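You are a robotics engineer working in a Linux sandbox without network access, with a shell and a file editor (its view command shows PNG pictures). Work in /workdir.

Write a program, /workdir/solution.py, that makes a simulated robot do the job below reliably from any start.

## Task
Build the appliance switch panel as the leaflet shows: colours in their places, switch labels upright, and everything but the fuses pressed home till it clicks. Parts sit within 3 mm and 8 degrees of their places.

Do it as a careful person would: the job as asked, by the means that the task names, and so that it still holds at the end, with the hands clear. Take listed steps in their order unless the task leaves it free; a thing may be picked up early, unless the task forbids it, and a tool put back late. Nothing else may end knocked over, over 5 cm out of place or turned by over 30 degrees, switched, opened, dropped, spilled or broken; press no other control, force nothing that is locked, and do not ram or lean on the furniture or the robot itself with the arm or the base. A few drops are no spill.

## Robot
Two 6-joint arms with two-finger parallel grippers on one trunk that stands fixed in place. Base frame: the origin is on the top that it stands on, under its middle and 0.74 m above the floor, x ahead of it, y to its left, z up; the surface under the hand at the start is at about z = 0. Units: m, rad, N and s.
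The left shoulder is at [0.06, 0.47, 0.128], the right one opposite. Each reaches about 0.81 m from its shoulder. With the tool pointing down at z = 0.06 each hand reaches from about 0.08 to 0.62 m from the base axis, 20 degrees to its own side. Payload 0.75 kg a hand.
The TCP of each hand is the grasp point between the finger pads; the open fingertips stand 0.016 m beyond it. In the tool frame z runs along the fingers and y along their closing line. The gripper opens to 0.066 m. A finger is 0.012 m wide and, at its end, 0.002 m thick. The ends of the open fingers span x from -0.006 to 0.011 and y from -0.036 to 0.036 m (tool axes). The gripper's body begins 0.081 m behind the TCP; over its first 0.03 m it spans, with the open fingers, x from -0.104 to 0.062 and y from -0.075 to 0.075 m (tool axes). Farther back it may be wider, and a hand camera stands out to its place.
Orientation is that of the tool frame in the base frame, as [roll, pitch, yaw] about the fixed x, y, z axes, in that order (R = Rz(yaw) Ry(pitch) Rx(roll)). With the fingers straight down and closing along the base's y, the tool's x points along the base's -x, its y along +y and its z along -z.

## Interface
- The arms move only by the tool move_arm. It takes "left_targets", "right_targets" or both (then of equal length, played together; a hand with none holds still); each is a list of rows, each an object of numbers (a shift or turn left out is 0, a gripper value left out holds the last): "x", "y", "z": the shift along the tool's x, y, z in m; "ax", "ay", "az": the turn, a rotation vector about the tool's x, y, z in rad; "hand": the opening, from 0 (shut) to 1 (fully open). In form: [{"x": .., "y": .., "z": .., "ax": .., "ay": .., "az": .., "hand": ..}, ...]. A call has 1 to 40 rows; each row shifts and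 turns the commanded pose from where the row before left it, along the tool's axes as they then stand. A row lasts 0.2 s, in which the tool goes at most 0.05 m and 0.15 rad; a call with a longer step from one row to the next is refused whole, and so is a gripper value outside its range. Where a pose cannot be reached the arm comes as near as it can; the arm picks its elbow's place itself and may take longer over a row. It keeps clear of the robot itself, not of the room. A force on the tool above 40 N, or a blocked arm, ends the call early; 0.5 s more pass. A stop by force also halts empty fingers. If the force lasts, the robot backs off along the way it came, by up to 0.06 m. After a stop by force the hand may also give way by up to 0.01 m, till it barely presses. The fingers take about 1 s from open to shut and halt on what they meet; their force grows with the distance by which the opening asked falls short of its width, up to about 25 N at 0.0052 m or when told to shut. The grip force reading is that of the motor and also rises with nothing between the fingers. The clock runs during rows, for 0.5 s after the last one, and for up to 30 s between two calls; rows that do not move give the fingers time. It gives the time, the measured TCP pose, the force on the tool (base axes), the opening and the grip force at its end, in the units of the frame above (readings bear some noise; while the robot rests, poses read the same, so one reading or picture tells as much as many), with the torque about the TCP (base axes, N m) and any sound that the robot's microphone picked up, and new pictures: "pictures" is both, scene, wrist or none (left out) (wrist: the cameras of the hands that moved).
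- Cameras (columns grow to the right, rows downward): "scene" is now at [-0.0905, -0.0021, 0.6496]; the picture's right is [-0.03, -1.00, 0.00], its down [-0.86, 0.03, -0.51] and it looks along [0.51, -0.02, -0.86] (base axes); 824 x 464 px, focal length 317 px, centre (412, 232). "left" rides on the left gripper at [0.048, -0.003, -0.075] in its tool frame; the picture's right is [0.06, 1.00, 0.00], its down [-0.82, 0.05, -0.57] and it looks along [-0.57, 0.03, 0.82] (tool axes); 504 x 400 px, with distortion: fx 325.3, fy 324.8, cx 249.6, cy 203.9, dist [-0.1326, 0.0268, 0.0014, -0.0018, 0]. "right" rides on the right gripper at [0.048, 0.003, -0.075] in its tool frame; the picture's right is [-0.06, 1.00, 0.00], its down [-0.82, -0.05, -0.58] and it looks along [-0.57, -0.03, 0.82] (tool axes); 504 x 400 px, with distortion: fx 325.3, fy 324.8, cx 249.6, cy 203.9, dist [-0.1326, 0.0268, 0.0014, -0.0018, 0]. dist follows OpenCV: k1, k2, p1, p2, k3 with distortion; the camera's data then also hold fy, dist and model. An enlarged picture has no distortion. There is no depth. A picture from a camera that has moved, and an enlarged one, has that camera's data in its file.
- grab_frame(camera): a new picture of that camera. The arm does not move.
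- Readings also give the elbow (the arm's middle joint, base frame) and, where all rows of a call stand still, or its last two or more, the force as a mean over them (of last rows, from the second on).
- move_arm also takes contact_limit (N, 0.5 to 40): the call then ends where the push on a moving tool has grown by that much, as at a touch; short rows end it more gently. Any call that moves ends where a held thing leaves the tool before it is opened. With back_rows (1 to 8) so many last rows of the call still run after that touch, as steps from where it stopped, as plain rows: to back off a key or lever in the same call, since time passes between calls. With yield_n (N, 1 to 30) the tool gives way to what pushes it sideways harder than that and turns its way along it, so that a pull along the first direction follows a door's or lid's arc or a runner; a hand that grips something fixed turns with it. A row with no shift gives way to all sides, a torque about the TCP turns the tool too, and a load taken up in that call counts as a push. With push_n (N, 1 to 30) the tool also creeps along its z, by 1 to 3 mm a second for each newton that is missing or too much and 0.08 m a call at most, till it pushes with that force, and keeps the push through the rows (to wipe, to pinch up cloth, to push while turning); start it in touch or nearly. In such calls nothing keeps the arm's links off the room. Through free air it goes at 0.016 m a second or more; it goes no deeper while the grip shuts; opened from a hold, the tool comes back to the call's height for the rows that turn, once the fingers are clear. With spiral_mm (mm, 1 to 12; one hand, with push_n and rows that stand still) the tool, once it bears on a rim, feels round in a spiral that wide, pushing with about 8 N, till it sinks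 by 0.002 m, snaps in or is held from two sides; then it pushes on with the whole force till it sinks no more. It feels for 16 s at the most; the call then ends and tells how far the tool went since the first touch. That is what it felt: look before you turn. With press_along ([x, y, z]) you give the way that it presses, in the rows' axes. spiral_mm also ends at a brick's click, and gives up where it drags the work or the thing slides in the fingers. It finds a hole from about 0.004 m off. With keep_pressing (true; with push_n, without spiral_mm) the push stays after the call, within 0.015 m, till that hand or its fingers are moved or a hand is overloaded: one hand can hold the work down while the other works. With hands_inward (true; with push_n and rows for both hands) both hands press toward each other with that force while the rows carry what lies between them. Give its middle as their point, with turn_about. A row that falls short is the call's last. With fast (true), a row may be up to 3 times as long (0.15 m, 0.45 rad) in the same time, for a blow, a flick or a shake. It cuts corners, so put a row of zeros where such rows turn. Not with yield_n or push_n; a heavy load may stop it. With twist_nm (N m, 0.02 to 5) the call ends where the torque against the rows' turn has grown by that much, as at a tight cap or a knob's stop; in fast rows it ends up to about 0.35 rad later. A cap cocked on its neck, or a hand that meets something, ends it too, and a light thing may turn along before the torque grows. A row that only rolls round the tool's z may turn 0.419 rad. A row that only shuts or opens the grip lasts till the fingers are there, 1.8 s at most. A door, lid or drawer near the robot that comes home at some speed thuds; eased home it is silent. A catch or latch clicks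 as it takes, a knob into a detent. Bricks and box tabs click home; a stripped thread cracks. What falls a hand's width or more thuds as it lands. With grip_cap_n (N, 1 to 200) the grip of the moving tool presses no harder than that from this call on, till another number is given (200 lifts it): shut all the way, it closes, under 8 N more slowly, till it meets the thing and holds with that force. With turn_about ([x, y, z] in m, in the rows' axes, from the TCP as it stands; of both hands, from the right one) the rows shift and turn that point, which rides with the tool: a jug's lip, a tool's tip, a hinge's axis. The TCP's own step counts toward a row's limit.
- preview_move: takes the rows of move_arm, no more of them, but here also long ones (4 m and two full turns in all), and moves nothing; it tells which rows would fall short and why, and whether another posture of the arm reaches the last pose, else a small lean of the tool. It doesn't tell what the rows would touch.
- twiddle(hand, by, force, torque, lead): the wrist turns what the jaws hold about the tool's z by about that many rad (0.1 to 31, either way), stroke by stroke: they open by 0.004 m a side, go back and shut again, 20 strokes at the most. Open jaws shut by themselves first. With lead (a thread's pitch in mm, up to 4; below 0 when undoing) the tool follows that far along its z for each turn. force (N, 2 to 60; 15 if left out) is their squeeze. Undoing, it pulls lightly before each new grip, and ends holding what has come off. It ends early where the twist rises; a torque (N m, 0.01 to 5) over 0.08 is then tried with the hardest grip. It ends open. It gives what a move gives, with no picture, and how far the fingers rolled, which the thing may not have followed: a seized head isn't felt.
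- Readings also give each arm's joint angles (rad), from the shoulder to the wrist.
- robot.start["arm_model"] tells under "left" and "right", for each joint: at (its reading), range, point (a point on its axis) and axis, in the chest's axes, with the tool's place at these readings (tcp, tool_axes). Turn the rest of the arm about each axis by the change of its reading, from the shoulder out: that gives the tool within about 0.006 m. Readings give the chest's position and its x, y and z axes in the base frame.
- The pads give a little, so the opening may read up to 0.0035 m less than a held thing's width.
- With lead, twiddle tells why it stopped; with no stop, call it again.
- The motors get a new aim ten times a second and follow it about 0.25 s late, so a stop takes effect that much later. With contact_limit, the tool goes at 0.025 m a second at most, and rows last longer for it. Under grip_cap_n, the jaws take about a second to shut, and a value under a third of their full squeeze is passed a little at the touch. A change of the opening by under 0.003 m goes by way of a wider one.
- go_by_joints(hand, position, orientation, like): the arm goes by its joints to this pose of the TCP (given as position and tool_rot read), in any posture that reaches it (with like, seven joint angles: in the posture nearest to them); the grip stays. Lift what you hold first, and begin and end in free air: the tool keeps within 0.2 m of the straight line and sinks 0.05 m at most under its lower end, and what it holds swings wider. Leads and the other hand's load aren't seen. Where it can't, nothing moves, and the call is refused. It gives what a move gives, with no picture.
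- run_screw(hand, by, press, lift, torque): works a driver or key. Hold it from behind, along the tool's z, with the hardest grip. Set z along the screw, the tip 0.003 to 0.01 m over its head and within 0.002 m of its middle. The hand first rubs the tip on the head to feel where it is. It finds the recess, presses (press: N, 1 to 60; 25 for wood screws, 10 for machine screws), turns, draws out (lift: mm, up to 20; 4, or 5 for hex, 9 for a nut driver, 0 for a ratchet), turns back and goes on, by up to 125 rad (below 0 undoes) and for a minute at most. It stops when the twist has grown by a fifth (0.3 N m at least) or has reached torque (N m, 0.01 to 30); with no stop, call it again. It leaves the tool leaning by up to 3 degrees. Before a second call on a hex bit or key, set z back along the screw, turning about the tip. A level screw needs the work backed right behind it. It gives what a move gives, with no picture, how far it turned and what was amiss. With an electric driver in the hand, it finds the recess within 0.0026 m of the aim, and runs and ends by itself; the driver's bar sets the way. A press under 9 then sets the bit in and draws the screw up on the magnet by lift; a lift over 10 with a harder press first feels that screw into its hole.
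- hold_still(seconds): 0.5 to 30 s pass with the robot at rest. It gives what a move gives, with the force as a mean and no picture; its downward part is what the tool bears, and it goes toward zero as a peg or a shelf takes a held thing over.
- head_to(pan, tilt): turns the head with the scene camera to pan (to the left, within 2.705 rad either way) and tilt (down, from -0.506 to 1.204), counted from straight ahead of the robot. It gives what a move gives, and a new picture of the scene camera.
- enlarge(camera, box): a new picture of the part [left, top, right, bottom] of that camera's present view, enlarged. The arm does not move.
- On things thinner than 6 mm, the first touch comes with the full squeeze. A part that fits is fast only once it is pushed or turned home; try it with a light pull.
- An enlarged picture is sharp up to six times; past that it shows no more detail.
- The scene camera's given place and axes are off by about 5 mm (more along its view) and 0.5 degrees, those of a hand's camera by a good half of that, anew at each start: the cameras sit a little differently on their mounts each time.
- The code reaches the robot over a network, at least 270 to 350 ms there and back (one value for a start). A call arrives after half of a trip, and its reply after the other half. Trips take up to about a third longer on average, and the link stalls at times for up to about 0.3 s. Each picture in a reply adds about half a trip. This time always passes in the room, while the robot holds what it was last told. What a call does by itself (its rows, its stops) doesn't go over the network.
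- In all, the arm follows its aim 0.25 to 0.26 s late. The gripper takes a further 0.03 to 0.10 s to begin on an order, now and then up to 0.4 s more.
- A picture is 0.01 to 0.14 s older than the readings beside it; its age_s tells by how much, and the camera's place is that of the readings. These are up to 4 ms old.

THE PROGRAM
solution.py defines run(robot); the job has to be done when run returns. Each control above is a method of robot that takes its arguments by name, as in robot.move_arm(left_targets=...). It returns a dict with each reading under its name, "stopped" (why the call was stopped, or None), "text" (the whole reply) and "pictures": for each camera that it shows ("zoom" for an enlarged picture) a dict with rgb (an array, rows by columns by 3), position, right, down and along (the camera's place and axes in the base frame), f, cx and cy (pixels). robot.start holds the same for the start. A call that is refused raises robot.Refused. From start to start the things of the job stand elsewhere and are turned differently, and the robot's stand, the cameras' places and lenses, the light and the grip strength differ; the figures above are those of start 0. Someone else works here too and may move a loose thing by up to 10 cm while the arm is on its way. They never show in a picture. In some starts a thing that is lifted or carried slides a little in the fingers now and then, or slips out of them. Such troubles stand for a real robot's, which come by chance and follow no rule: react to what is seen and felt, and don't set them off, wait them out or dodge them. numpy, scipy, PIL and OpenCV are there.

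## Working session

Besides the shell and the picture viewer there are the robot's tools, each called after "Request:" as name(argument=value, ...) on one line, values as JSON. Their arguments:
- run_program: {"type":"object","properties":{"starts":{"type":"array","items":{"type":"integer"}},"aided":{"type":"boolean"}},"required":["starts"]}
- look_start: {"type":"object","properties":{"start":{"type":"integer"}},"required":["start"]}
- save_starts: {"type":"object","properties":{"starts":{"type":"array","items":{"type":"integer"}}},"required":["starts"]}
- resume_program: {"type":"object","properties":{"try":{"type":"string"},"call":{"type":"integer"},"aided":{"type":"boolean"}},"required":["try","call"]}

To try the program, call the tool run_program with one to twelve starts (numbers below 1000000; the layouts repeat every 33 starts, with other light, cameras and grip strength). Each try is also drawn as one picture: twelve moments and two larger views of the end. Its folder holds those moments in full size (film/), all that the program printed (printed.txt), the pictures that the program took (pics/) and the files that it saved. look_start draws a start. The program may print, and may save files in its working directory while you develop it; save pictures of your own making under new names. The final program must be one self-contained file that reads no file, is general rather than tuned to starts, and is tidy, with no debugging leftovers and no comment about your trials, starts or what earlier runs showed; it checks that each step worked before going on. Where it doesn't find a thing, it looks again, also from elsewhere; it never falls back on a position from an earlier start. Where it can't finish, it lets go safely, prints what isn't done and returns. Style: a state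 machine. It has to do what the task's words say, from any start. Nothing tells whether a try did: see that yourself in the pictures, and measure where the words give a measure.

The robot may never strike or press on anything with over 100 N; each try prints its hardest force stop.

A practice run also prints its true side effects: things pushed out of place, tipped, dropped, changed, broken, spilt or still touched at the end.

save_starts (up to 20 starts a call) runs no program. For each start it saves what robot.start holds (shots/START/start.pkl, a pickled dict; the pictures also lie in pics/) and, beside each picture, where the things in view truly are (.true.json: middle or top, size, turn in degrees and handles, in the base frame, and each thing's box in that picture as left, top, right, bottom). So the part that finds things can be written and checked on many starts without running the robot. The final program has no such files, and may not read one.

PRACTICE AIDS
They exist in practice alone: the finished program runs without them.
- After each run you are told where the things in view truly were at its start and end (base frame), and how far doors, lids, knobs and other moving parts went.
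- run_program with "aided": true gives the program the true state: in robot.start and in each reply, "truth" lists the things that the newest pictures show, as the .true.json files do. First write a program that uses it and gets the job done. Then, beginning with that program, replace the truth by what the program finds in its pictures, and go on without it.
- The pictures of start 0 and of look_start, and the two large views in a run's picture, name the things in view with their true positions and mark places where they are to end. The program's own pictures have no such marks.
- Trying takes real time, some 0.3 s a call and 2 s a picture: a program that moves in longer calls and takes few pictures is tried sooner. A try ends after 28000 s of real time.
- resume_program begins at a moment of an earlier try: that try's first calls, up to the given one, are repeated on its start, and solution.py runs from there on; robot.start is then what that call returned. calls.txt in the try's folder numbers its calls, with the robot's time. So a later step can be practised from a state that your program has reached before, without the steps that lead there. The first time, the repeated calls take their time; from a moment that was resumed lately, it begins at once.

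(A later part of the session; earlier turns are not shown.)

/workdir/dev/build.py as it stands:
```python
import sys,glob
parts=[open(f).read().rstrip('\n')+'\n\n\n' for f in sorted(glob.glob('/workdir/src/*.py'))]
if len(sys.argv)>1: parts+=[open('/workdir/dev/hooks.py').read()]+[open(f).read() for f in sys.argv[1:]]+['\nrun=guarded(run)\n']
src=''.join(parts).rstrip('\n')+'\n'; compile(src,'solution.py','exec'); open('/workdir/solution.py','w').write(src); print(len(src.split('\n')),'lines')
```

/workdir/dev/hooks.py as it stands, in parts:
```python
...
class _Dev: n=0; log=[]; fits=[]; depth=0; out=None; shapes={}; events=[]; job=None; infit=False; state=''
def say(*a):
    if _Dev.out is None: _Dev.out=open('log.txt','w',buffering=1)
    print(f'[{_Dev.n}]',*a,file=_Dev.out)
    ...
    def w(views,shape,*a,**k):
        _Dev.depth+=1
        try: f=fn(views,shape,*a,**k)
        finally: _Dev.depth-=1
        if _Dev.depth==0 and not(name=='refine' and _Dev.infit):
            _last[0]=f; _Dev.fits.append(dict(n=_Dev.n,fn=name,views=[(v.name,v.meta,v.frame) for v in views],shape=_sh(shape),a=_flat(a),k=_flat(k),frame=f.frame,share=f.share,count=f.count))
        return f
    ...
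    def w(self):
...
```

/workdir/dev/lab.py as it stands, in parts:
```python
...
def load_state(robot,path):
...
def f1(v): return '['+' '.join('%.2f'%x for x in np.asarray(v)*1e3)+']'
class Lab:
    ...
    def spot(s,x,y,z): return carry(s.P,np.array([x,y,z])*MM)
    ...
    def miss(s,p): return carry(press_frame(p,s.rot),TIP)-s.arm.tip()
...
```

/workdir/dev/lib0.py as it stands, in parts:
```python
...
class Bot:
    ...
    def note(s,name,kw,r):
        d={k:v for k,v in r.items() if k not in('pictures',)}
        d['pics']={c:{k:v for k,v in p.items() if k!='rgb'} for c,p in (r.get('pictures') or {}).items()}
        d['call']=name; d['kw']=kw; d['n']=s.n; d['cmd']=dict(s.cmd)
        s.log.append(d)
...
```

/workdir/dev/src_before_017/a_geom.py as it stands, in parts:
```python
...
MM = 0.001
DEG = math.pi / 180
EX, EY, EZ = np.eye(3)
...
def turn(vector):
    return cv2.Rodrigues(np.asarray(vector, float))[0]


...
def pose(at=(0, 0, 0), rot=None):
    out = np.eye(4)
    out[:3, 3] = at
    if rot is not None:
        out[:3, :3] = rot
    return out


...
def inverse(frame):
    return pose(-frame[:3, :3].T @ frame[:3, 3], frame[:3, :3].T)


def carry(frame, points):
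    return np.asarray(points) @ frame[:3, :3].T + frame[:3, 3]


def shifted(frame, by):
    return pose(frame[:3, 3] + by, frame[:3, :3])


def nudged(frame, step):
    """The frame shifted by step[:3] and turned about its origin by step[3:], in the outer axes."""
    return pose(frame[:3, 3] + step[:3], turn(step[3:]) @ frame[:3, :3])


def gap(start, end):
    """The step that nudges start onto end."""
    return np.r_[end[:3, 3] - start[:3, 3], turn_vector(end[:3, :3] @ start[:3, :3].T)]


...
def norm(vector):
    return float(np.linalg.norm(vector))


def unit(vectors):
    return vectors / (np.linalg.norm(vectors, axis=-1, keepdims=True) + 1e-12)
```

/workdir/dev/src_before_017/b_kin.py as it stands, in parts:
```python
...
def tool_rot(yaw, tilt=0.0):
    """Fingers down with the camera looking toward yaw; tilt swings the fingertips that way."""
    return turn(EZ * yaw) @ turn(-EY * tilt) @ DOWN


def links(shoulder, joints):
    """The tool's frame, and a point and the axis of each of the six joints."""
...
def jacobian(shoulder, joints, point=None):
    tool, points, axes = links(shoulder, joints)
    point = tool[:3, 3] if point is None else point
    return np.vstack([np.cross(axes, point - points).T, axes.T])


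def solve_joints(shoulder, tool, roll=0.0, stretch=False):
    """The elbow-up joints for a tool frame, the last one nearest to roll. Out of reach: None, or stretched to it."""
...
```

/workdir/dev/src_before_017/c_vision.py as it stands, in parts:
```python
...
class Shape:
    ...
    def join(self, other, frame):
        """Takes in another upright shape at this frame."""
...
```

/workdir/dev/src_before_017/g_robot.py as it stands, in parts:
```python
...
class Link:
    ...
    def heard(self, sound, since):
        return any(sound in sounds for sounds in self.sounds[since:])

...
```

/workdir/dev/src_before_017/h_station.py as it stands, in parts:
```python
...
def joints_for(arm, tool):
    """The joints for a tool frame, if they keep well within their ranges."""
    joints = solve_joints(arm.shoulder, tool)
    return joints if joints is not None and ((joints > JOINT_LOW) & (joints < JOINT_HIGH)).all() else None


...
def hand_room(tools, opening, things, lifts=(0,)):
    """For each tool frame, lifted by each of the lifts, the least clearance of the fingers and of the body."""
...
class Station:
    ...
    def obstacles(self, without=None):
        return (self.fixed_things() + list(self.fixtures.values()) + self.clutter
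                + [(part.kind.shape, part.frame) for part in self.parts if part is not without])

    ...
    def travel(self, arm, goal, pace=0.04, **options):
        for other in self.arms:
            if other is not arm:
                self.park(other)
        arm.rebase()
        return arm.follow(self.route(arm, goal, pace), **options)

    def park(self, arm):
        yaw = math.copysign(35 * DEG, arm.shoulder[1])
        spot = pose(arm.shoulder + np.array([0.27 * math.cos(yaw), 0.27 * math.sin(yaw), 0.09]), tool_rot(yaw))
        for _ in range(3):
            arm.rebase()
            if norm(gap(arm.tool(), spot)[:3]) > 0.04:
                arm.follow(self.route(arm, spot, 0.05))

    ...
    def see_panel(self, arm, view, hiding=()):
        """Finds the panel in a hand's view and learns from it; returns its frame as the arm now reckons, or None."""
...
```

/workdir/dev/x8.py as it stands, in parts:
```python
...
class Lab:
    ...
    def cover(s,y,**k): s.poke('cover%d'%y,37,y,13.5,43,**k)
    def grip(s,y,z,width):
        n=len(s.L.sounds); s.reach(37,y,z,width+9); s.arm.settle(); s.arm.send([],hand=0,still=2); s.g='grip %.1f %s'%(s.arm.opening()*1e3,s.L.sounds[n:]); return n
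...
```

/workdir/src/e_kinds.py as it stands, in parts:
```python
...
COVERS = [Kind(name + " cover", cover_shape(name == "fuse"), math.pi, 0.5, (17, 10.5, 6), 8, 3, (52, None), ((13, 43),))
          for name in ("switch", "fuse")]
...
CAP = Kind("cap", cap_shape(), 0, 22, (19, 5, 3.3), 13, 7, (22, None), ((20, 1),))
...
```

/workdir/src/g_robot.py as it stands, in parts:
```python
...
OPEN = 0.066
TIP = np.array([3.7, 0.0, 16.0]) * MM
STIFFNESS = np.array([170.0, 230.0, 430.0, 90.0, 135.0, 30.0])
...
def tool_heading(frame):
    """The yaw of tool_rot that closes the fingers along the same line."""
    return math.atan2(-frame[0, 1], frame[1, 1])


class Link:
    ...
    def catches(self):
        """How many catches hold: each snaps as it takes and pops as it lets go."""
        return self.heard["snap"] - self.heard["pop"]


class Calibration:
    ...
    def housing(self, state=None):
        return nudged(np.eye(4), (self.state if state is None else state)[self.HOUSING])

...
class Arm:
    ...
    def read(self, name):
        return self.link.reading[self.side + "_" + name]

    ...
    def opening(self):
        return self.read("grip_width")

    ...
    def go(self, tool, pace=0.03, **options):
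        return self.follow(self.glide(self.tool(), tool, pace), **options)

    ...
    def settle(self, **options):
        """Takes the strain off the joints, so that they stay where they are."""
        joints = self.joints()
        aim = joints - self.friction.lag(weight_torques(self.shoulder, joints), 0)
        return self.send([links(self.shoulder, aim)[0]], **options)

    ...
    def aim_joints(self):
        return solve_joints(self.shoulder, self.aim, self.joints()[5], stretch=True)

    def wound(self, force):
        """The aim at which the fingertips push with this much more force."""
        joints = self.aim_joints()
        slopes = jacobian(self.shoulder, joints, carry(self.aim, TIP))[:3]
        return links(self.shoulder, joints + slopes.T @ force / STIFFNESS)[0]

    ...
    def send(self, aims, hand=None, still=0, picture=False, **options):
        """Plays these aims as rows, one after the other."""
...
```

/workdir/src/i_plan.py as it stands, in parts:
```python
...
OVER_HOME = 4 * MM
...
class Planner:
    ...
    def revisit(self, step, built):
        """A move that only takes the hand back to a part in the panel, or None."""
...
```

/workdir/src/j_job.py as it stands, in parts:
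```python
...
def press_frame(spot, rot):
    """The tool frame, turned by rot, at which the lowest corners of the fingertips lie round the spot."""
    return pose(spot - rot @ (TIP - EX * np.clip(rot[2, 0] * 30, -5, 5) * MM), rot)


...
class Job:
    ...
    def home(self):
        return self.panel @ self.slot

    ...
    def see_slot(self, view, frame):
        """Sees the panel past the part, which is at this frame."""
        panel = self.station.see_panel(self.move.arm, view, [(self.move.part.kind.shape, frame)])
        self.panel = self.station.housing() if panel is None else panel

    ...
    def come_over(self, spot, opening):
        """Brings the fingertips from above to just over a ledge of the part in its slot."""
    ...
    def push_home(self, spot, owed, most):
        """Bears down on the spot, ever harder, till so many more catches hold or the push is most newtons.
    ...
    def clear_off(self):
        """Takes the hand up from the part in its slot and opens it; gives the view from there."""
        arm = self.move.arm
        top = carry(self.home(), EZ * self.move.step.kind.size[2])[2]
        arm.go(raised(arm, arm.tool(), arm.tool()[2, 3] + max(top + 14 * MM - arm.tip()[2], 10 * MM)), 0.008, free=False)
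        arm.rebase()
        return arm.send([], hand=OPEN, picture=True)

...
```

```bash
cd /workdir; cat >> dev/lab.py <<'E'
def _square(s,y,opening=13,bend=.9,x=37,z=43.4,inward=0):
    s.y=y; p=s.spot(x,y,z); ways=[]
    for arm in s.S.arms:
        b=math.atan2(*(p-arm.shoulder)[1::-1])
        for t in range(0,41,2):
            rot=tool_rot(b,t*DEG); T=press_frame(p,rot); q=joints_for(arm,T)
            if q is None or q[2]<bend or joints_for(arm,shifted(T,EZ*25*MM)) is None: continue
            if hand_room(T,opening*MM,s.S.obstacles())[1][0]>8*MM: ways.append((t-min(q[2],1.4)*3-2*(arm is getattr(s,'arm',None)),arm,rot,t))
    _,s.arm,s.rot,s.tilt=min(ways,key=lambda w:w[0]); arm=s.arm
    v=s.S.travel(arm,press_frame(p+EZ*22*MM,s.rot),hand=OPEN,still=1,picture=True); P=s.S.see_panel(arm,v); s.P=s.S.housing() if P is None else P
    p=s.spot(x,y-math.copysign(inward,y)*(abs(y)>30),z); s.rest=press_frame(p,s.rot); s.p=p; s.above(opening); return p
Lab.square=_square
def _above(s,opening=13):
    arm=s.arm; p=s.p
    arm.go(press_frame(p+EZ*9*MM,s.rot),.008,hand=opening*MM,still=4)
    arm.go(press_frame(p+EZ*3.5*MM,s.rot),.004,still=1,free=False); arm.settle(still=2)
Lab.above=_above
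def _steady(s,p,most=15,bias=0.,owed=1,gain=1.5,tag=''):
    arm=s.arm; h=Counter(s.L.heard); goal=s.L.catches()+owed; out=[s.st(p)]; push=0; first=None; z0=None
    for k in range(45):
        m=-s.miss(p); F=arm.read('mean force')[2]
        if s.L.catches()>=goal or s.L.heard['pop']>h['pop'] or push>=most or m[2]<-3.5*MM: break
        if first is None and (F>4.5 or F>2.5 and m[2]<.6*MM): first,spot,push=arm.aim,m+s.axes()[0]*bias*MM,3.
        if first is None: step,side=(2. if m[2]>1.2*MM else 1.),np.zeros(3)
        else:
            e=(spot-m)*(1,1,0); side=np.clip(e/MM*gain,-1,1); step=.25 if push>7.5 and norm(e)>.35*MM else 1. if push<8 else .7
        push+=step*(first is not None); z0=m
        arm.send([arm.wound(side-step*EZ)],still=2)
        if first is not None or s.snd(): out.append(s.st(p))
    m=-s.miss(p); d1=s.L.heard-h
    q1=arm.aim_joints(); arm_aim=arm.aim
    if first is not None:
        q0=solve_joints(arm.shoulder,first,q1[5],stretch=True); q0=q0+jacobian(arm.shoulder,q0,carry(first,TIP))[:3].T@(2*EZ)/STIFFNESS; n=int(2.5*push)+2
        arm.send([links(arm.shoulder,q1+(q0-q1)*k/n)[0] for k in range(1,n+1)],still=2); out.append('U'+s.st(p))
    arm.go(shifted(arm.tool(),EZ*8*MM),.003,free=False,still=2); out.append('L'+s.st(p)); d=s.L.heard-h
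    say('   steady',' '.join(out))
    say('## press',tag,s.y,arm.side[0],'tilt',s.tilt,'elb %.2f'%q1[2],'bias',bias,'push %.1f'%push,'jump',f1(np.r_[s.axes()@(m-z0),(m-z0)[2]]) if z0 is not None else '','S%dP%d'%(d1['snap'],d1['pop']),'then S%dP%d'%(d['snap']-d1['snap'],d['pop']-d1['pop']))
    return d['snap']-d['pop']
Lab.steady=_steady
def _pry(s,kind,y,pivot=22,angles=(2,4,6,8,10),axis=0,x=37):
    J=s.J; step=next(t for t in J.built if t.kind is kind and t.y==y and t.x==x); mv=J.planner.revisit(step,J.built); arm=mv.arm; J.move=mv; J.panel=s.S.housing(); J.slot=inverse(J.panel)@shifted(mv.goal,-EZ*OVER_HOME)
    tool=mv.goal@mv.grip.tool; out=[]; h=Counter(s.L.heard)
    snd=lambda t:out.append('%s/%s%s'%(t,np.array(arm.read('contact_force')).round().astype(int),' *'+s.snd() if s.snd() else ''))
    v=s.S.travel(arm,shifted(tool,EZ*(J.panel[2,3]+68*MM-tool[2,3])),.03,hand=mv.opening,still=1,picture=True); J.see_slot(v,J.home())
    tool=J.home()@mv.grip.tool
    arm.go(shifted(tool,EZ*14*MM),.008,still=1); arm.go(tool,.005,free=False); arm.settle(); arm.send([],hand=0,still=2); snd('grip %.1f'%(arm.opening()*1e3))
    a0=arm.aim; t0=arm.tool(); c=a0[:3,3]+carry(J.panel,np.array([x,y,pivot])*MM)-t0[:3,3]
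    ax=[unit(np.cross(t0[:3,1],EZ)),t0[:3,1],EZ][axis]; at=lambda a:pose(c,turn(ax*a*DEG))@pose(-c)@a0; last=0
    for a in angles:
        arm.send([at(b) for b in np.linspace(last,a,1+math.ceil(abs(a-last)))[1:]],still=2); last=a; snd('%g>%.1f'%(a,gap(t0,arm.tool())[3:]@ax/DEG))
    arm.send([at(b) for b in np.linspace(last,0,6)[1:]],still=2); snd('back'); arm.send([],hand=mv.opening,still=2); snd('open')
    arm.go(shifted(tool,EZ*30*MM),.008,free=False); snd('up'); d=s.L.heard-h
    say('## pry',kind.name,y,'pivot',pivot,'axis',axis,'S%dP%d'%(d['snap'],d['pop']),' '.join(out)); return d['snap']-d['pop']
Lab.pry=_pry
E
cat > dev/x15.py <<'E'
def run(robot):
    J=load_state(robot,'/workdir/runs/019_start35/state.pkl'); B=Lab(J)
    for y,k in ((15,dict(pivot=22)),(-15,dict(pivot=8)),(45,dict(pivot=15,angles=(3,6,0,-3,-6))),(-45,dict(pivot=22,axis=1))):
        owed=1-B.steady(B.square(y))
        owed-=B.pry(CAP,y,**k)
        for _ in range(2):
            if owed: owed-=B.steady(B.square(y),owed=owed,tag='again')
        say('## owed',owed)
    B.S.park(B.arm)
E
python3 dev/build.py dev/lab.py dev/x15.py
```

```text
2577 lines
```

Request:
resume_program(try="019_start35", call=381)

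```text
start 35: the program ran to its end; ended at 1410 s after 228 calls; force stops 0; side effects: none; picture: runs/027_start35/film.png
truly, at the start (base frame, m): brown fuse middle [0.557, -0.115, 0.019], turned -73.0 degrees; black fuse middle [0.309, -0.467, 0.019], turned 170.0 degrees; brown fuse middle [0.512, 0.056, 0.019], turned -157.0 degrees; red fuse middle [0.33, -0.136, 0.019], turned -95.0 degrees; fuse yoke middle [0.364, 0.296, 0.018], turned -90.0 degrees; fuse cover middle [0.382, -0.233, 0.007], turned -87.0 degrees; switch yoke middle [0.285, 0.285, 0.018], turned -90.0 degrees; switch cover middle [0.189, -0.165, 0.007], turned 52.0 degrees; orange oven switch middle [0.5, -0.004, 0.02], turned -31.0 degrees; orange fuse barrel middle [0.485, 0.098, 0.021], turned -1.0 degrees; fuse cap middle [0.321, -0.265, 0.01], turned 122.0 degrees; blue fridge switch middle [0.493, 0.16, 0.02], turned -96.0 degrees; blue fuse barrel middle [0.275, 0.475, 0.021], turned 151.0 degrees; fuse cap middle [0.3, -0.1, 0.01], turned 83.0 degrees; green washer switch middle [0.333, 0.531, 0.02], turned -64.0 degrees; green fuse barrel middle [0.164, 0.258, 0.021], turned 125.0 degrees
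truly, at the end (base frame, m): fuse cover middle [0.377, 0.05, 0.06], turned 90.0 degrees; switch yoke middle [0.285, 0.285, 0.018], turned -90.0 degrees; switch cover middle [0.189, -0.165, 0.007], turned 52.0 degrees; orange oven switch middle [0.5, -0.004, 0.02], turned -31.0 degrees; fuse cap middle [0.377, 0.005, 0.084], turned 134.0 degrees; blue fridge switch middle [0.493, 0.16, 0.02], turned -96.0 degrees; fuse cap middle [0.377, 0.095, 0.084], turned 54.0 degrees; green washer switch middle [0.333, 0.531, 0.02], turned -64.0 degrees; green fuse barrel middle [0.377, 0.035, 0.059], turned 127.0 degrees; fuse cap middle [0.377, 0.035, 0.084], turned 165.0 degrees; yellow hood switch middle [0.157, 0.099, 0.02], turned -104.0 degrees; yellow fuse barrel middle [0.377, 0.005, 0.059], turned 78.0 degrees; fuse cap middle [0.377, 0.065, 0.084], turned -12.0 degrees
```

```bash
cd /workdir; grep -v '!! heard' runs/027_start35/log.txt | cut -c1-700 | head -50
```

```text
[19]    steady 0.4,-0.6,1.2<0.0,0.0/-0,-0,-0 0.6,-0.9,-0.3<-0.1,-0.1/3,-0,10 0.0,-0.9,-0.0<0.1,0.0/-4,-0,3 0.1,-0.8,-0.1<0.1,0.0/-2,0,5 0.2,-0.9,-0.1<0.1,0.0/-4,0,6 0.2,-0.9,-0.2<0.1,0.0/1,0,8 0.0,-0.6,-1.1<0.0,0.0/4,0,12 *snap U-0.3,-0.9,-0.9<0.4,0.0/-3,0,-0 L1.5,-1.2,8.3<0.0,-0.1/-0,0,-2
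[19] ## press  15 l tilt 0 elb 1.05 bias 0.0 push 8.7 jump [-0.16 0.27 -0.90] S1P0 then S0P0
[32] ## pry cap 15 pivot 22 axis 0 S0P2 grip 21.4/[ 1  0 -1] *pop 2>1.5/[ 2 -3  6] 4>3.6/[ 1 -2  5] *pop 6>5.5/[ 1 -3  6] 8>7.5/[ 1 -2  6] 10>9.5/[ 0 -3  5] back/[-4  4 -2] open/[-1  2  0] up/[-3  5 -2]
[63]    steady -0.2,-0.7,3.4<0.0,-0.1/-1,-0,-0 -1.7,-1.3,-1.8<0.6,-0.2/-0,0,5 -1.7,-1.3,-1.9<0.6,-0.2/-0,0,8 -1.7,-1.3,-1.9<0.6,-0.2/2,0,12 -1.8,-1.4,-1.9<0.7,-0.2/-3,0,7 -1.7,-1.3,-1.9<0.7,-0.2/-5,0,8 -1.7,-1.3,-1.8<0.8,-0.2/-0,-0,11 -1.7,-1.3,-2.0<0.7,-0.2/4,-0,16 -1.6,-1.2,-2.0<0.7,-0.2/4,-0,17 -1.7,-1.3,-1.9<0.7,-0.1/-3,0,12 -1.7,-1.3,-1.9<0.7,-0.1/-2,-0,13 -1.6,-1.3,-2.0<0.7,-0.1/-0,-0,15 -1.6,-1.3,-2.0<0.7,-0.1/-1,-0,15 -1.7,-1.3,-2.0<0.7,-0.1/0,-0,16 -1.7,-1.3,-2.0<0.7,-0.1/1,-0,17 -1.6,-1.2,-2.0<0.7,-0.1/-3,-0,16 -1.6,-1.2,-2.0<0.7,-0.1/-2,0,17 U-1.1,-1.3,-1.7<1.0,-0.1/-3,0,3 L0.3,-1.1,6.3<0.9,0.0/-0,-0,-2
[63] ## press again 15 l tilt 0 elb 1.06 bias 0.0 push 15.7 jump [0.00 0.00 0.00] S0P0 then S0P0
[91]    steady 0.6,0.4,-0.1<0.4,0.0/-0,0,-0 0.5,-0.3,-1.5<0.3,0.1/4,0,7 0.5,-0.3,-1.4<0.3,0.1/-1,0,3 0.5,-0.3,-1.5<0.3,0.1/4,0,9 0.5,-0.3,-1.5<0.2,0.1/5,0,11 0.0,-0.2,-1.4<0.3,0.2/-4,-0,2 0.0,-0.2,-1.4<0.4,0.1/-3,-0,2 0.1,-0.2,-1.4<0.4,0.1/-6,0,3 0.1,-0.2,-1.4<0.4,0.1/-4,0,4 0.2,-0.3,-1.4<0.4,0.1/-3,1,5 0.3,-0.2,-1.4<0.4,0.1/-5,-0,4 0.3,-0.2,-1.5<0.4,0.1/-1,0,8 0.3,-0.3,-1.5<0.4,0.1/-3,1,8 0.4,-0.2,-1.5<0.4,0.1/-3,0,9 0.6,-0.2,-1.5<0.4,0.1/-2,1,12 0.7,-0.2,-1.5<0.2,0.2/1,0,16 0.7,-0.2,-1.5<0.2,0.2/-2,1,14 0.7,-0.3,-1.5<0.2,0.0/-4,1,11 0.7,-0.3,-1.5<0.2,0.0/-3,1,12 U0.2,-0.4,-1.4<0.4,0.2/7,0,4 L-0.9,-1.4,4.1<0.5,0.0/-0,0,-3
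[91] ## press again 15 l tilt 0 elb 1.06 bias 0.0 push 15.3 jump [0.00 0.00 0.00] S0P0 then S0P0
[91] ## owed 2
[107]    steady -0.3,0.8,1.2<0.2,0.1/-1,-0,-0 -0.2,1.4,-0.5<0.3,0.1/-4,0,4 -0.5,1.7,-0.7<0.3,0.1/3,0,10 -0.6,1.8,-1.3<0.4,0.1/-6,0,3 *snap U-0.4,1.7,-1.3<0.5,0.1/-4,0,2 L1.3,1.2,9.1<0.2,0.2/-8,0,-2
[107] ## press  -15 l tilt 2 elb 0.93 bias 0.0 push 6.0 jump [-0.11 0.06 -0.60] S1P0 then S0P0
[120] ## pry cap -15 pivot 8 axis 0 S1P2 grip 20.7/[-1  1  0] *pop 2>1.6/[ 3 -4  4] 4>3.8/[ 2 -5  5] 6>6.1/[ 2 -2  6] 8>8.0/[ 2 -2  3] 10>9.8/[1 0 0] *pop back/[-1  2  0] *snap open/[-4  5 -2] up/[-1  0 -2]
[138]    steady 0.2,-1.3,3.4<-0.1,-0.2/-2,-0,-1 -1.2,-1.3,-0.7<0.4,-0.1/-6,0,3 -1.2,-1.3,-0.8<0.4,-0.1/-3,0,5 -1.1,-1.3,-0.9<0.4,-0.0/-1,0,7 -0.8,-1.1,-1.6<0.3,0.0/0,0,10 *snap U-0.7,-1.2,-1.5<0.8,-0.0/-2,0,5 L0.6,-1.3,8.9<0.5,0.1/-7,0,-2
[138] ## press again -15 l tilt 2 elb 0.93 bias 0.0 push 7.0 jump [0.35 0.26 -0.70] S1P0 then S0P0
[138] ## owed 0
[159]    steady -0.1,0.1,2.4<-0.1,0.1/2,0,0 -2.0,-0.4,-0.3<0.5,0.0/-4,0,2 -1.9,-0.4,-0.3<0.5,0.0/-4,0,3 -1.8,-0.3,-0.3<0.5,0.0/-4,0,4 -1.7,-0.3,-0.5<0.5,0.0/0,-0,7 -1.4,-0.1,-0.6<0.4,0.0/1,-0,10 -1.6,-0.2,-1.5<0.4,0.0/1,-0,10 *snap U-2.3,-0.2,-1.2<0.7,0.1/-4,-0,-1 L-2.3,-0.1,6.9<0.4,0.1/-0,-0,-2
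[159] ## press  45 l tilt 0 elb 1.24 bias 0.0 push 8.7 jump [-0.21 -0.09 -0.90] S1P0 then S0P0
[172] ## pry cap 45 pivot 15 axis 0 S1P2 grip 21.4/[ 2 -2  0] 3>2.9/[ 2 -2  4] *pop 6>5.6/[ 3 -3  4] 0>0.7/[-3  5  0] *pop -3>-2.4/[-4  4 -2] -6>-5.4/[-4  4 -2] back/[ 2 -2  2] *snap open/[1 0 0] up/[-1  1 -3]
[189]    steady 0.3,2.0,0.4<-0.1,0.0/3,0,1 -0.5,1.8,-0.7<-0.1,-0.1/4,0,4 -0.5,1.8,-0.7<-0.1,-0.1/-1,0,3 -0.6,1.7,-0.7<-0.1,-0.1/3,0,4 -0.6,1.8,-0.8<-0.1,-0.1/3,-0,6 -0.5,1.8,-0.8<-0.1,-0.1/2,-0,7 -1.3,1.7,-1.7<0.1,-0.1/-1,0,3 *snap U-1.7,1.6,-1.7<0.1,-0.1/-0,0,-1 L-2.9,1.7,5.3<-0.0,-0.1/0,-0,-3
[189] ## press again 45 l tilt 0 elb 1.24 bias 0.0 push 8.7 jump [-0.83 -0.14 -0.89] S1P0 then S0P0
[189] ## owed 0
[200]    steady -0.6,0.4,3.0<0.2,0.1/-4,0,-2 -2.2,-0.3,-1.1<0.8,-0.1/-0,0,5 *snap L-1.7,0.4,7.3<0.9,0.1/-1,-0,-3
[200] ## press  -45 l tilt 10 elb 0.94 bias 0.0 push 0.0 jump [-0.73 -0.27 -1.10] S1P0 then S0P0
[213] ## pry cap -45 pivot 22 axis 1 S0P1 grip 21.0/[0 0 0] *pop 2>0.7/[-4  6 -2] 4>2.9/[-4  6 -2] 6>4.8/[-5  7 -2] 8>6.7/[-5  6  0] 10>8.7/[-5  8 -2] back/[ 3 -3  5] open/[ 2 -2 -1] up/[ 0  1 -2]
[227]    steady 0.5,1.2,3.0<0.1,0.1/-1,-0,-1 -0.8,1.2,-1.8<0.8,0.1/3,-0,9 *snap U-1.5,1.4,-1.7<1.0,0.1/-1,0,3 L-1.7,1.6,6.8<1.2,0.1/-1,-0,-2
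[227] ## press again -45 l tilt 10 elb 0.93 bias 0.0 push 4.0 jump [0.06 -0.14 -1.10] S1P0 then S0P0
[227] ## owed 0
```

```bash
cd /workdir; cat > /tmp/a.py <<'E'
import re,glob,pickle
for f in sorted(glob.glob('runs/017_start*/log.txt')):
    L=pickle.load(open(f.replace('.txt','.pkl'),'rb')); t=open(f).read().split('\n'); out=[]
    for i,l in enumerate(t):
        m=re.match(r'\[(\d+)\] audit > shake (.*) unclicked (\d+)',l)
        if m and 'cap' in m[2]:
            a=int(m[1]); b=next(int(x[1:x.index(']')]) for x in t[i:] if 'shake > mend' in x); c=next(int(x[1:x.index(']')]) for x in t[i:] if 'mend > audit' in x)
            s=lambda a,b:'|'.join(str(d.get('heard') or '').replace('snap','S').replace('pop','P').replace(', ','') for d in L[a:b])
            out.append('%s u%s [%s] %s'%(m[2][-1],m[3],s(a+2,b),re.sub(r'\|+','|',s(b,c))))
    print(f.split('start')[1][:2].strip('/'),' ; '.join(out[:7]))
E
python3 /tmp/a.py | cut -c1-260
```

```text
1 1 u1 [|P||] |S|PP|S| ; 1 u1 [|||] |P|S| ; 1 u2 [|S|PS|] |S| ; 3 u1 [|||] | ; 3 u1 [|||] | ; 3 u1 [|||] | ; 3 u1 [|PS||] |S|
12 1 u1 [|PPS||] |S|PP|S| ; 1 u1 [|||] |P|S| ; 1 u2 [|S||] |P|S| ; 1 u1 [|||] |P|S| ; 1 u3 [|||] |S|P|S| ; 1 u2 [|||] |P|S| ; 2 u1 [|P||] |SS|S|
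14 2 u1 [|||] | ; 2 u1 [PS|PP||] |SS|SP| ; 2 u2 [|PSS||] |S| ; 3 u1 [|||] | ; 3 u1 [|PP|S|] |SS|
16 1 u1 [S|P||] |P|S| ; 1 u2 [|S||] |P|S| ; 1 u1 [|||] |P|S| ; 1 u1 [|P||] |S|P|S| ; 1 u3 [|||] |S|P|S| ; 1 u2 [|||] |P|S|
17 1 u1 [|PP||] |SS|P| ; 3 u1 [|PS||] |S| ; 4 u1 [P|P||] |S|S|P| ; 4 u1 [|P||] |S|P|S| ; 4 u1 [|||] |P|S| ; 4 u1 [|||] |P|S| ; 3 u2 [|PS||] |
18 1 u1 [|P||] |S|P|S| ; 1 u2 [S|||] |P|S| ; 1 u1 [|||] |P|S| ; 1 u1 [PS|PP||] |SS|S| ; 2 u1 [P|||] |S| ; 2 u1 [|||] | ; 2 u1 [SP|PP||] |SS|S|
19 1 u1 [|PP||] |S| ; 3 u1 [||S|] |
2 2 u1 [|||] | ; 2 u2 [|||] |S| ; 2 u2 [|S||] | ; 2 u1 [|||] | ; 1 u3 [|P||] |S|P|S| ; 2 u3 [|||] | ; 2 u3 [|P|S|] |S|
5 1 u1 [|||] |P|S| ; 1 u2 [S|||] |P|S| ; 1 u2 [|||] |S|P|S| ; 1 u1 [|||] |P|S| ; 2 u3 [|PSP|S|] |S| ; 3 u2 [|P|S|] | ; 1 u2 [|P||] |S|S|P|
7 
8 2 u1 [|||] | ; 2 u1 [|||] | ; 2 u2 [|S||] | ; 2 u2 [|||] |S| ; 1 u2 [P|||] |S|P|S| ; 2 u3 [|||] | ; 2 u3 [|||] |
9 1 u1 [|PSP||] |S|SP|P|S| ; 1 u1 [|||] |P|S| ; 1 u2 [S|P||] |S|P|S| ; 1 u1 [|||] |P|S| ; 1 u2 [|P||] |S|P|S| ; 1 u2 [|||] |P|S|
```

```bash
cd /workdir; python3 - <<'E'
s=open('dev/lab.py').read()
s=s.replace("def _steady(s,p,most=15,bias=0.,owed=1,gain=1.5,tag=''):","def _steady(s,p,most=15,bias=0.,owed=1,gain=1.5,tag='',spoil=None):")
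s=s.replace("    q1=arm.aim_joints(); arm_aim=arm.aim\n","""    if spoil is not None and d1['snap']>d1['pop']:
        o=[]
        for k in range(14):
            arm.send([arm.wound(np.array(spoil)@s.axes())],still=2); o.append(s.st(p))
            if s.snd(): break
        say('## spoil',spoil,k+1,' '.join(o[-3:]))
    q1=arm.aim_joints(); arm_aim=arm.aim
""")
s+='''
def _hold(s,y,deeper=0.,kind=CAP,x=37,**k):
    J=s.J; step=next(t for t in J.built if t.kind is kind and t.y==y and t.x==x); mv=J.planner.revisit(step,J.built); arm=s.arm=mv.arm; J.move=mv; J.panel=s.S.housing(); J.slot=inverse(J.panel)@shifted(mv.goal,-EZ*OVER_HOME)
    tool=mv.goal@mv.grip.tool; s.out=[]; s.h=Counter(s.L.heard)
    v=s.S.travel(arm,shifted(tool,EZ*(J.panel[2,3]+68*MM-tool[2,3])),.03,hand=mv.opening,still=1,picture=True); J.see_slot(v,J.home())
    tool=s.tool=shifted(J.home()@mv.grip.tool,-EZ*deeper*MM)
    arm.go(shifted(tool,EZ*14*MM),.008,still=1); arm.go(tool,.005,free=False); arm.settle(); s.t0=arm.tool(); arm.send([],hand=0,still=2,**k)
    s.note('off %s yaw %.0f grip %.1f'%(f1(gap(tool,s.t0)[:3]),tool_heading(tool)/DEG,arm.opening()*1e3)); s.a0=arm.aim; s.t0=arm.tool(); s.across=unit(s.t0[:3,1]*(1,1,0))
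Lab.hold=_hold
def _note(s,t):
    arm=s.arm; g=gap(s.t0,arm.tool()); c=unit(s.t0[:3,1]*(1,1,0)); A=np.array([c,np.cross(EZ,c),EZ]); F=A@arm.read('contact_force')
    s.out.append('%s:%.1f,%.1f,%.1f/%.0f,%.0f,%.0f%s'%(t,*A@g[:3]*1e3,*F,' *'+s.snd() if s.snd() else '')); return s.snd()
Lab.note=_note
def _load(s,way,steps,stop=True):
    for k in range(steps):
        s.arm.send([s.arm.wound(np.array(way,float))],still=2)
        if s.note(k+1) and stop: return s.snd()
Lab.load=_load
def _back(s,n=8):
    arm=s.arm; g=gap(arm.aim,s.a0); a=arm.aim; arm.send([nudged(a,g*k/n) for k in range(1,n+1)],still=2); s.note('back')
Lab.back=_back
def _drop(s,tag):
    arm=s.arm; arm.send([],hand=s.J.move.opening,still=2,grip_cap_n=200); s.note('open'); arm.go(shifted(s.tool,EZ*35*MM),.008,free=False); s.note('up'); d=s.L.heard-s.h
    say('## hold',tag,'S%dP%d'%(d['snap'],d['pop']),' '.join(s.out)); return d['snap']-d['pop']
Lab.drop=_drop
def _cover(s,owed):
    J=s.J; step=next(t for t in J.built if t.kind in COVERS and t.x>0); mv=J.planner.revisit(step,J.built); J.move=mv; J.panel=s.S.housing(); J.slot=inverse(J.panel)@shifted(mv.goal,-EZ*OVER_HOME)
    tool=mv.goal@mv.grip.tool; c=s.L.catches()
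    v=s.S.travel(mv.arm,shifted(tool,EZ*(J.panel[2,3]+68*MM-tool[2,3])),.03,hand=mv.opening,still=1,picture=True); J.see_slot(v,J.home())
    spot=carry(J.home(),EZ*13*MM); J.come_over(spot,43*MM); J.push_home(spot,owed,10); J.clear_off(); return s.L.catches()-c
Lab.cover=_cover
def _hard(s,y,how):
    s.hold(y,13 if how=='deep' else 0)
    if how=='pull': s.load(EZ*1.5,14); s.load(EZ*1.5,2); s.back()
    if how=='deep': s.load(-EZ*1.5,8); s.back()
    if how=='shear':
        for sign in (1,-1):
            r=s.load(s.across*sign*2,9); s.back()
            if r: break
    return s.drop(how)
Lab.hard=_hard
'''
open('dev/lab.py','w').write(s)
E
cat > dev/x15.py <<'E'
def run(robot):
    J=load_state(robot,'/workdir/runs/019_start35/state.pkl'); B=Lab(J)
    for y,spoil,hows in ((15,(1,0),('deep','pull')),(-15,(-1,0),('pull','shear')),(45,(0,1),('shear','deep'))):
        owed=1-B.steady(B.square(y),spoil=spoil)
        for how in hows:
            if owed: owed-=B.hard(y,how)
            if owed: owed-=B.steady(B.square(y),owed=owed,tag='again',most=12)
        if owed: owed-=B.cover(owed)
        say('## owed',owed)
    B.S.park(B.arm)
E
python3 dev/build.py dev/lab.py dev/x15.py
```

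```text
2625 lines
```

Request:
resume_program(try="019_start35", call=381)

```text
start 35: the program ran to its end; ended at 1319 s after 181 calls; force stops 0; side effects: none; picture: runs/028_start35/film.png
truly, at the start (base frame, m): brown fuse middle [0.557, -0.115, 0.019], turned -73.0 degrees; black fuse middle [0.309, -0.467, 0.019], turned 170.0 degrees; brown fuse middle [0.512, 0.056, 0.019], turned -157.0 degrees; red fuse middle [0.33, -0.136, 0.019], turned -95.0 degrees; fuse yoke middle [0.364, 0.296, 0.018], turned -90.0 degrees; fuse cover middle [0.382, -0.233, 0.007], turned -87.0 degrees; switch yoke middle [0.285, 0.285, 0.018], turned -90.0 degrees; switch cover middle [0.189, -0.165, 0.007], turned 52.0 degrees; orange oven switch middle [0.5, -0.004, 0.02], turned -31.0 degrees; orange fuse barrel middle [0.485, 0.098, 0.021], turned -1.0 degrees; fuse cap middle [0.321, -0.265, 0.01], turned 122.0 degrees; blue fridge switch middle [0.493, 0.16, 0.02], turned -96.0 degrees; blue fuse barrel middle [0.275, 0.475, 0.021], turned 151.0 degrees; fuse cap middle [0.3, -0.1, 0.01], turned 83.0 degrees; green washer switch middle [0.333, 0.531, 0.02], turned -64.0 degrees; green fuse barrel middle [0.164, 0.258, 0.021], turned 125.0 degrees
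truly, at the end (base frame, m): fuse cover middle [0.377, 0.05, 0.059], turned 90.0 degrees; switch yoke middle [0.285, 0.285, 0.018], turned -90.0 degrees; switch cover middle [0.189, -0.165, 0.007], turned 52.0 degrees; orange oven switch middle [0.5, -0.004, 0.02], turned -31.0 degrees; orange fuse barrel middle [0.377, 0.095, 0.059], turned -46.0 degrees; fuse cap middle [0.377, 0.005, 0.086], turned 138.0 degrees; blue fridge switch middle [0.493, 0.16, 0.02], turned -96.0 degrees; blue fuse barrel middle [0.377, 0.065, 0.059], turned 108.0 degrees; fuse cap middle [0.377, 0.095, 0.084], turned 53.0 degrees; green washer switch middle [0.333, 0.531, 0.02], turned -64.0 degrees; green fuse barrel middle [0.377, 0.035, 0.059], turned 127.0 degrees; fuse cap middle [0.377, 0.035, 0.086], turned 166.0 degrees; yellow hood switch middle [0.157, 0.099, 0.02], turned -104.0 degrees; yellow fuse barrel middle [0.377, 0.005, 0.059], turned 78.0 degrees; fuse cap middle [0.377, 0.065, 0.086], turned -13.0 degrees
```

```bash
cd /workdir; grep -E '##|push |Error|line' runs/028_start35/log.txt | cut -c1-620 | head -50
```

```text
[26] ## spoil (1, 0) 7 -0.2,-0.2,-1.2<0.3,-0.4/-7,-0,6 -0.2,-0.1,-1.2<0.4,-0.4/-8,-1,6 0.4,0.0,-1.4<0.3,-0.4/-1,-0,13 *pop
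[28] ## press  15 l tilt 0 elb 1.05 bias 0.0 push 10.1 jump [0.11 -0.31 -0.60] S1P0 then S0P1
[44] ## hold deep S0P0 off [-0.06 -0.19 -0.01] yaw -75 grip 21.1:-0.1,0.1,-0.1/1,-4,1 1:0.1,-0.2,0.0/1,-3,2 2:0.0,0.0,0.0/-2,2,0 3:0.1,-0.1,0.0/1,-1,1 4:0.1,-0.1,0.0/-0,0,2 5:0.1,-0.1,-0.1/2,-2,9 6:0.1,-0.1,0.0/-1,1,4 7:0.1,-0.0,-0.1/0,-1,8 8:0.1,-0.0,-0.1/2,-4,14 back:0.2,-0.1,0.0/-1,2,0 open:0.2,-0.4,0.3/-0,2,-1 up:-0.3,0.2,33.5/0,1,-2
[69] ## press again 15 l tilt 0 elb 1.04 bias 0.0 push 12.2 jump [-0.00 -0.00 -0.10] S0P0 then S0P0
[80] ## hold pull S1P1 off [0.28 0.41 -0.57] yaw -75 grip 21.2:0.0,0.1,0.2/-1,1,0 1:-0.3,-0.6,1.1/-0,-2,4 *pop+snap 1:-0.3,-0.6,1.2/-1,3,-0 2:-0.2,-0.5,1.8/-1,4,-0 back:-0.2,-0.5,1.3/-2,3,-0 open:0.3,-0.3,1.4/-1,0,-0 up:1.2,-0.8,34.7/-0,1,-4
[102] ## press again 15 l tilt 0 elb 1.05 bias 0.0 push 12.0 jump [-0.06 -0.08 0.00] S0P0 then S1P0
[102] ## owed 0
[119] ## press  -15 l tilt 2 elb 0.88 bias 0.0 push 8.0 jump [-0.44 0.02 -0.89] S1P1 then S0P0
[131] ## hold pull S3P2 off [1.81 0.83 -2.70] yaw -60 grip 21.1:-1.4,-0.4,-0.0/-0,-4,2 1:0.0,-0.0,0.2/-1,5,-2 2:0.0,0.0,0.3/-0,1,-2 3:0.2,0.1,0.3/-0,2,-1 *pop+pop 1:-0.3,-0.7,1.6/-0,-2,0 *snap back:-0.5,-0.1,1.1/-1,-0,3 *snap open:1.8,0.3,1.0/0,-2,1 *snap up:-0.2,0.1,34.3/0,1,-2
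[131] ## owed 0
[152] ## spoil (0, 1) 6 -0.9,-0.2,-1.2<0.4,0.0/-4,-3,5 -0.9,-0.1,-1.2<0.4,0.0/-2,-3,6 -0.9,0.9,-1.5<0.5,0.1/-1,-4,7 *pop
[154] ## press  45 l tilt 0 elb 1.19 bias 0.0 push 7.0 jump [0.16 0.15 -0.80] S1P0 then S0P1
[164] ## hold shear S1P1 off [0.88 0.32 -0.95] yaw -75 grip 21.3:-0.3,-0.1,0.2/-1,1,0 1:0.1,0.1,0.1/-1,-2,1 2:0.6,0.2,0.2/-5,2,1 *pop back:0.4,-0.1,0.3/0,-3,1 open:0.6,-0.1,0.4/-1,2,-2 *snap up:-0.4,-0.0,32.2/-1,-0,-2
[180] ## press again 45 l tilt 0 elb 1.18 bias 0.0 push 6.0 jump [0.00 0.00 0.10] S1P0 then S0P0
[180] ## owed 0
```

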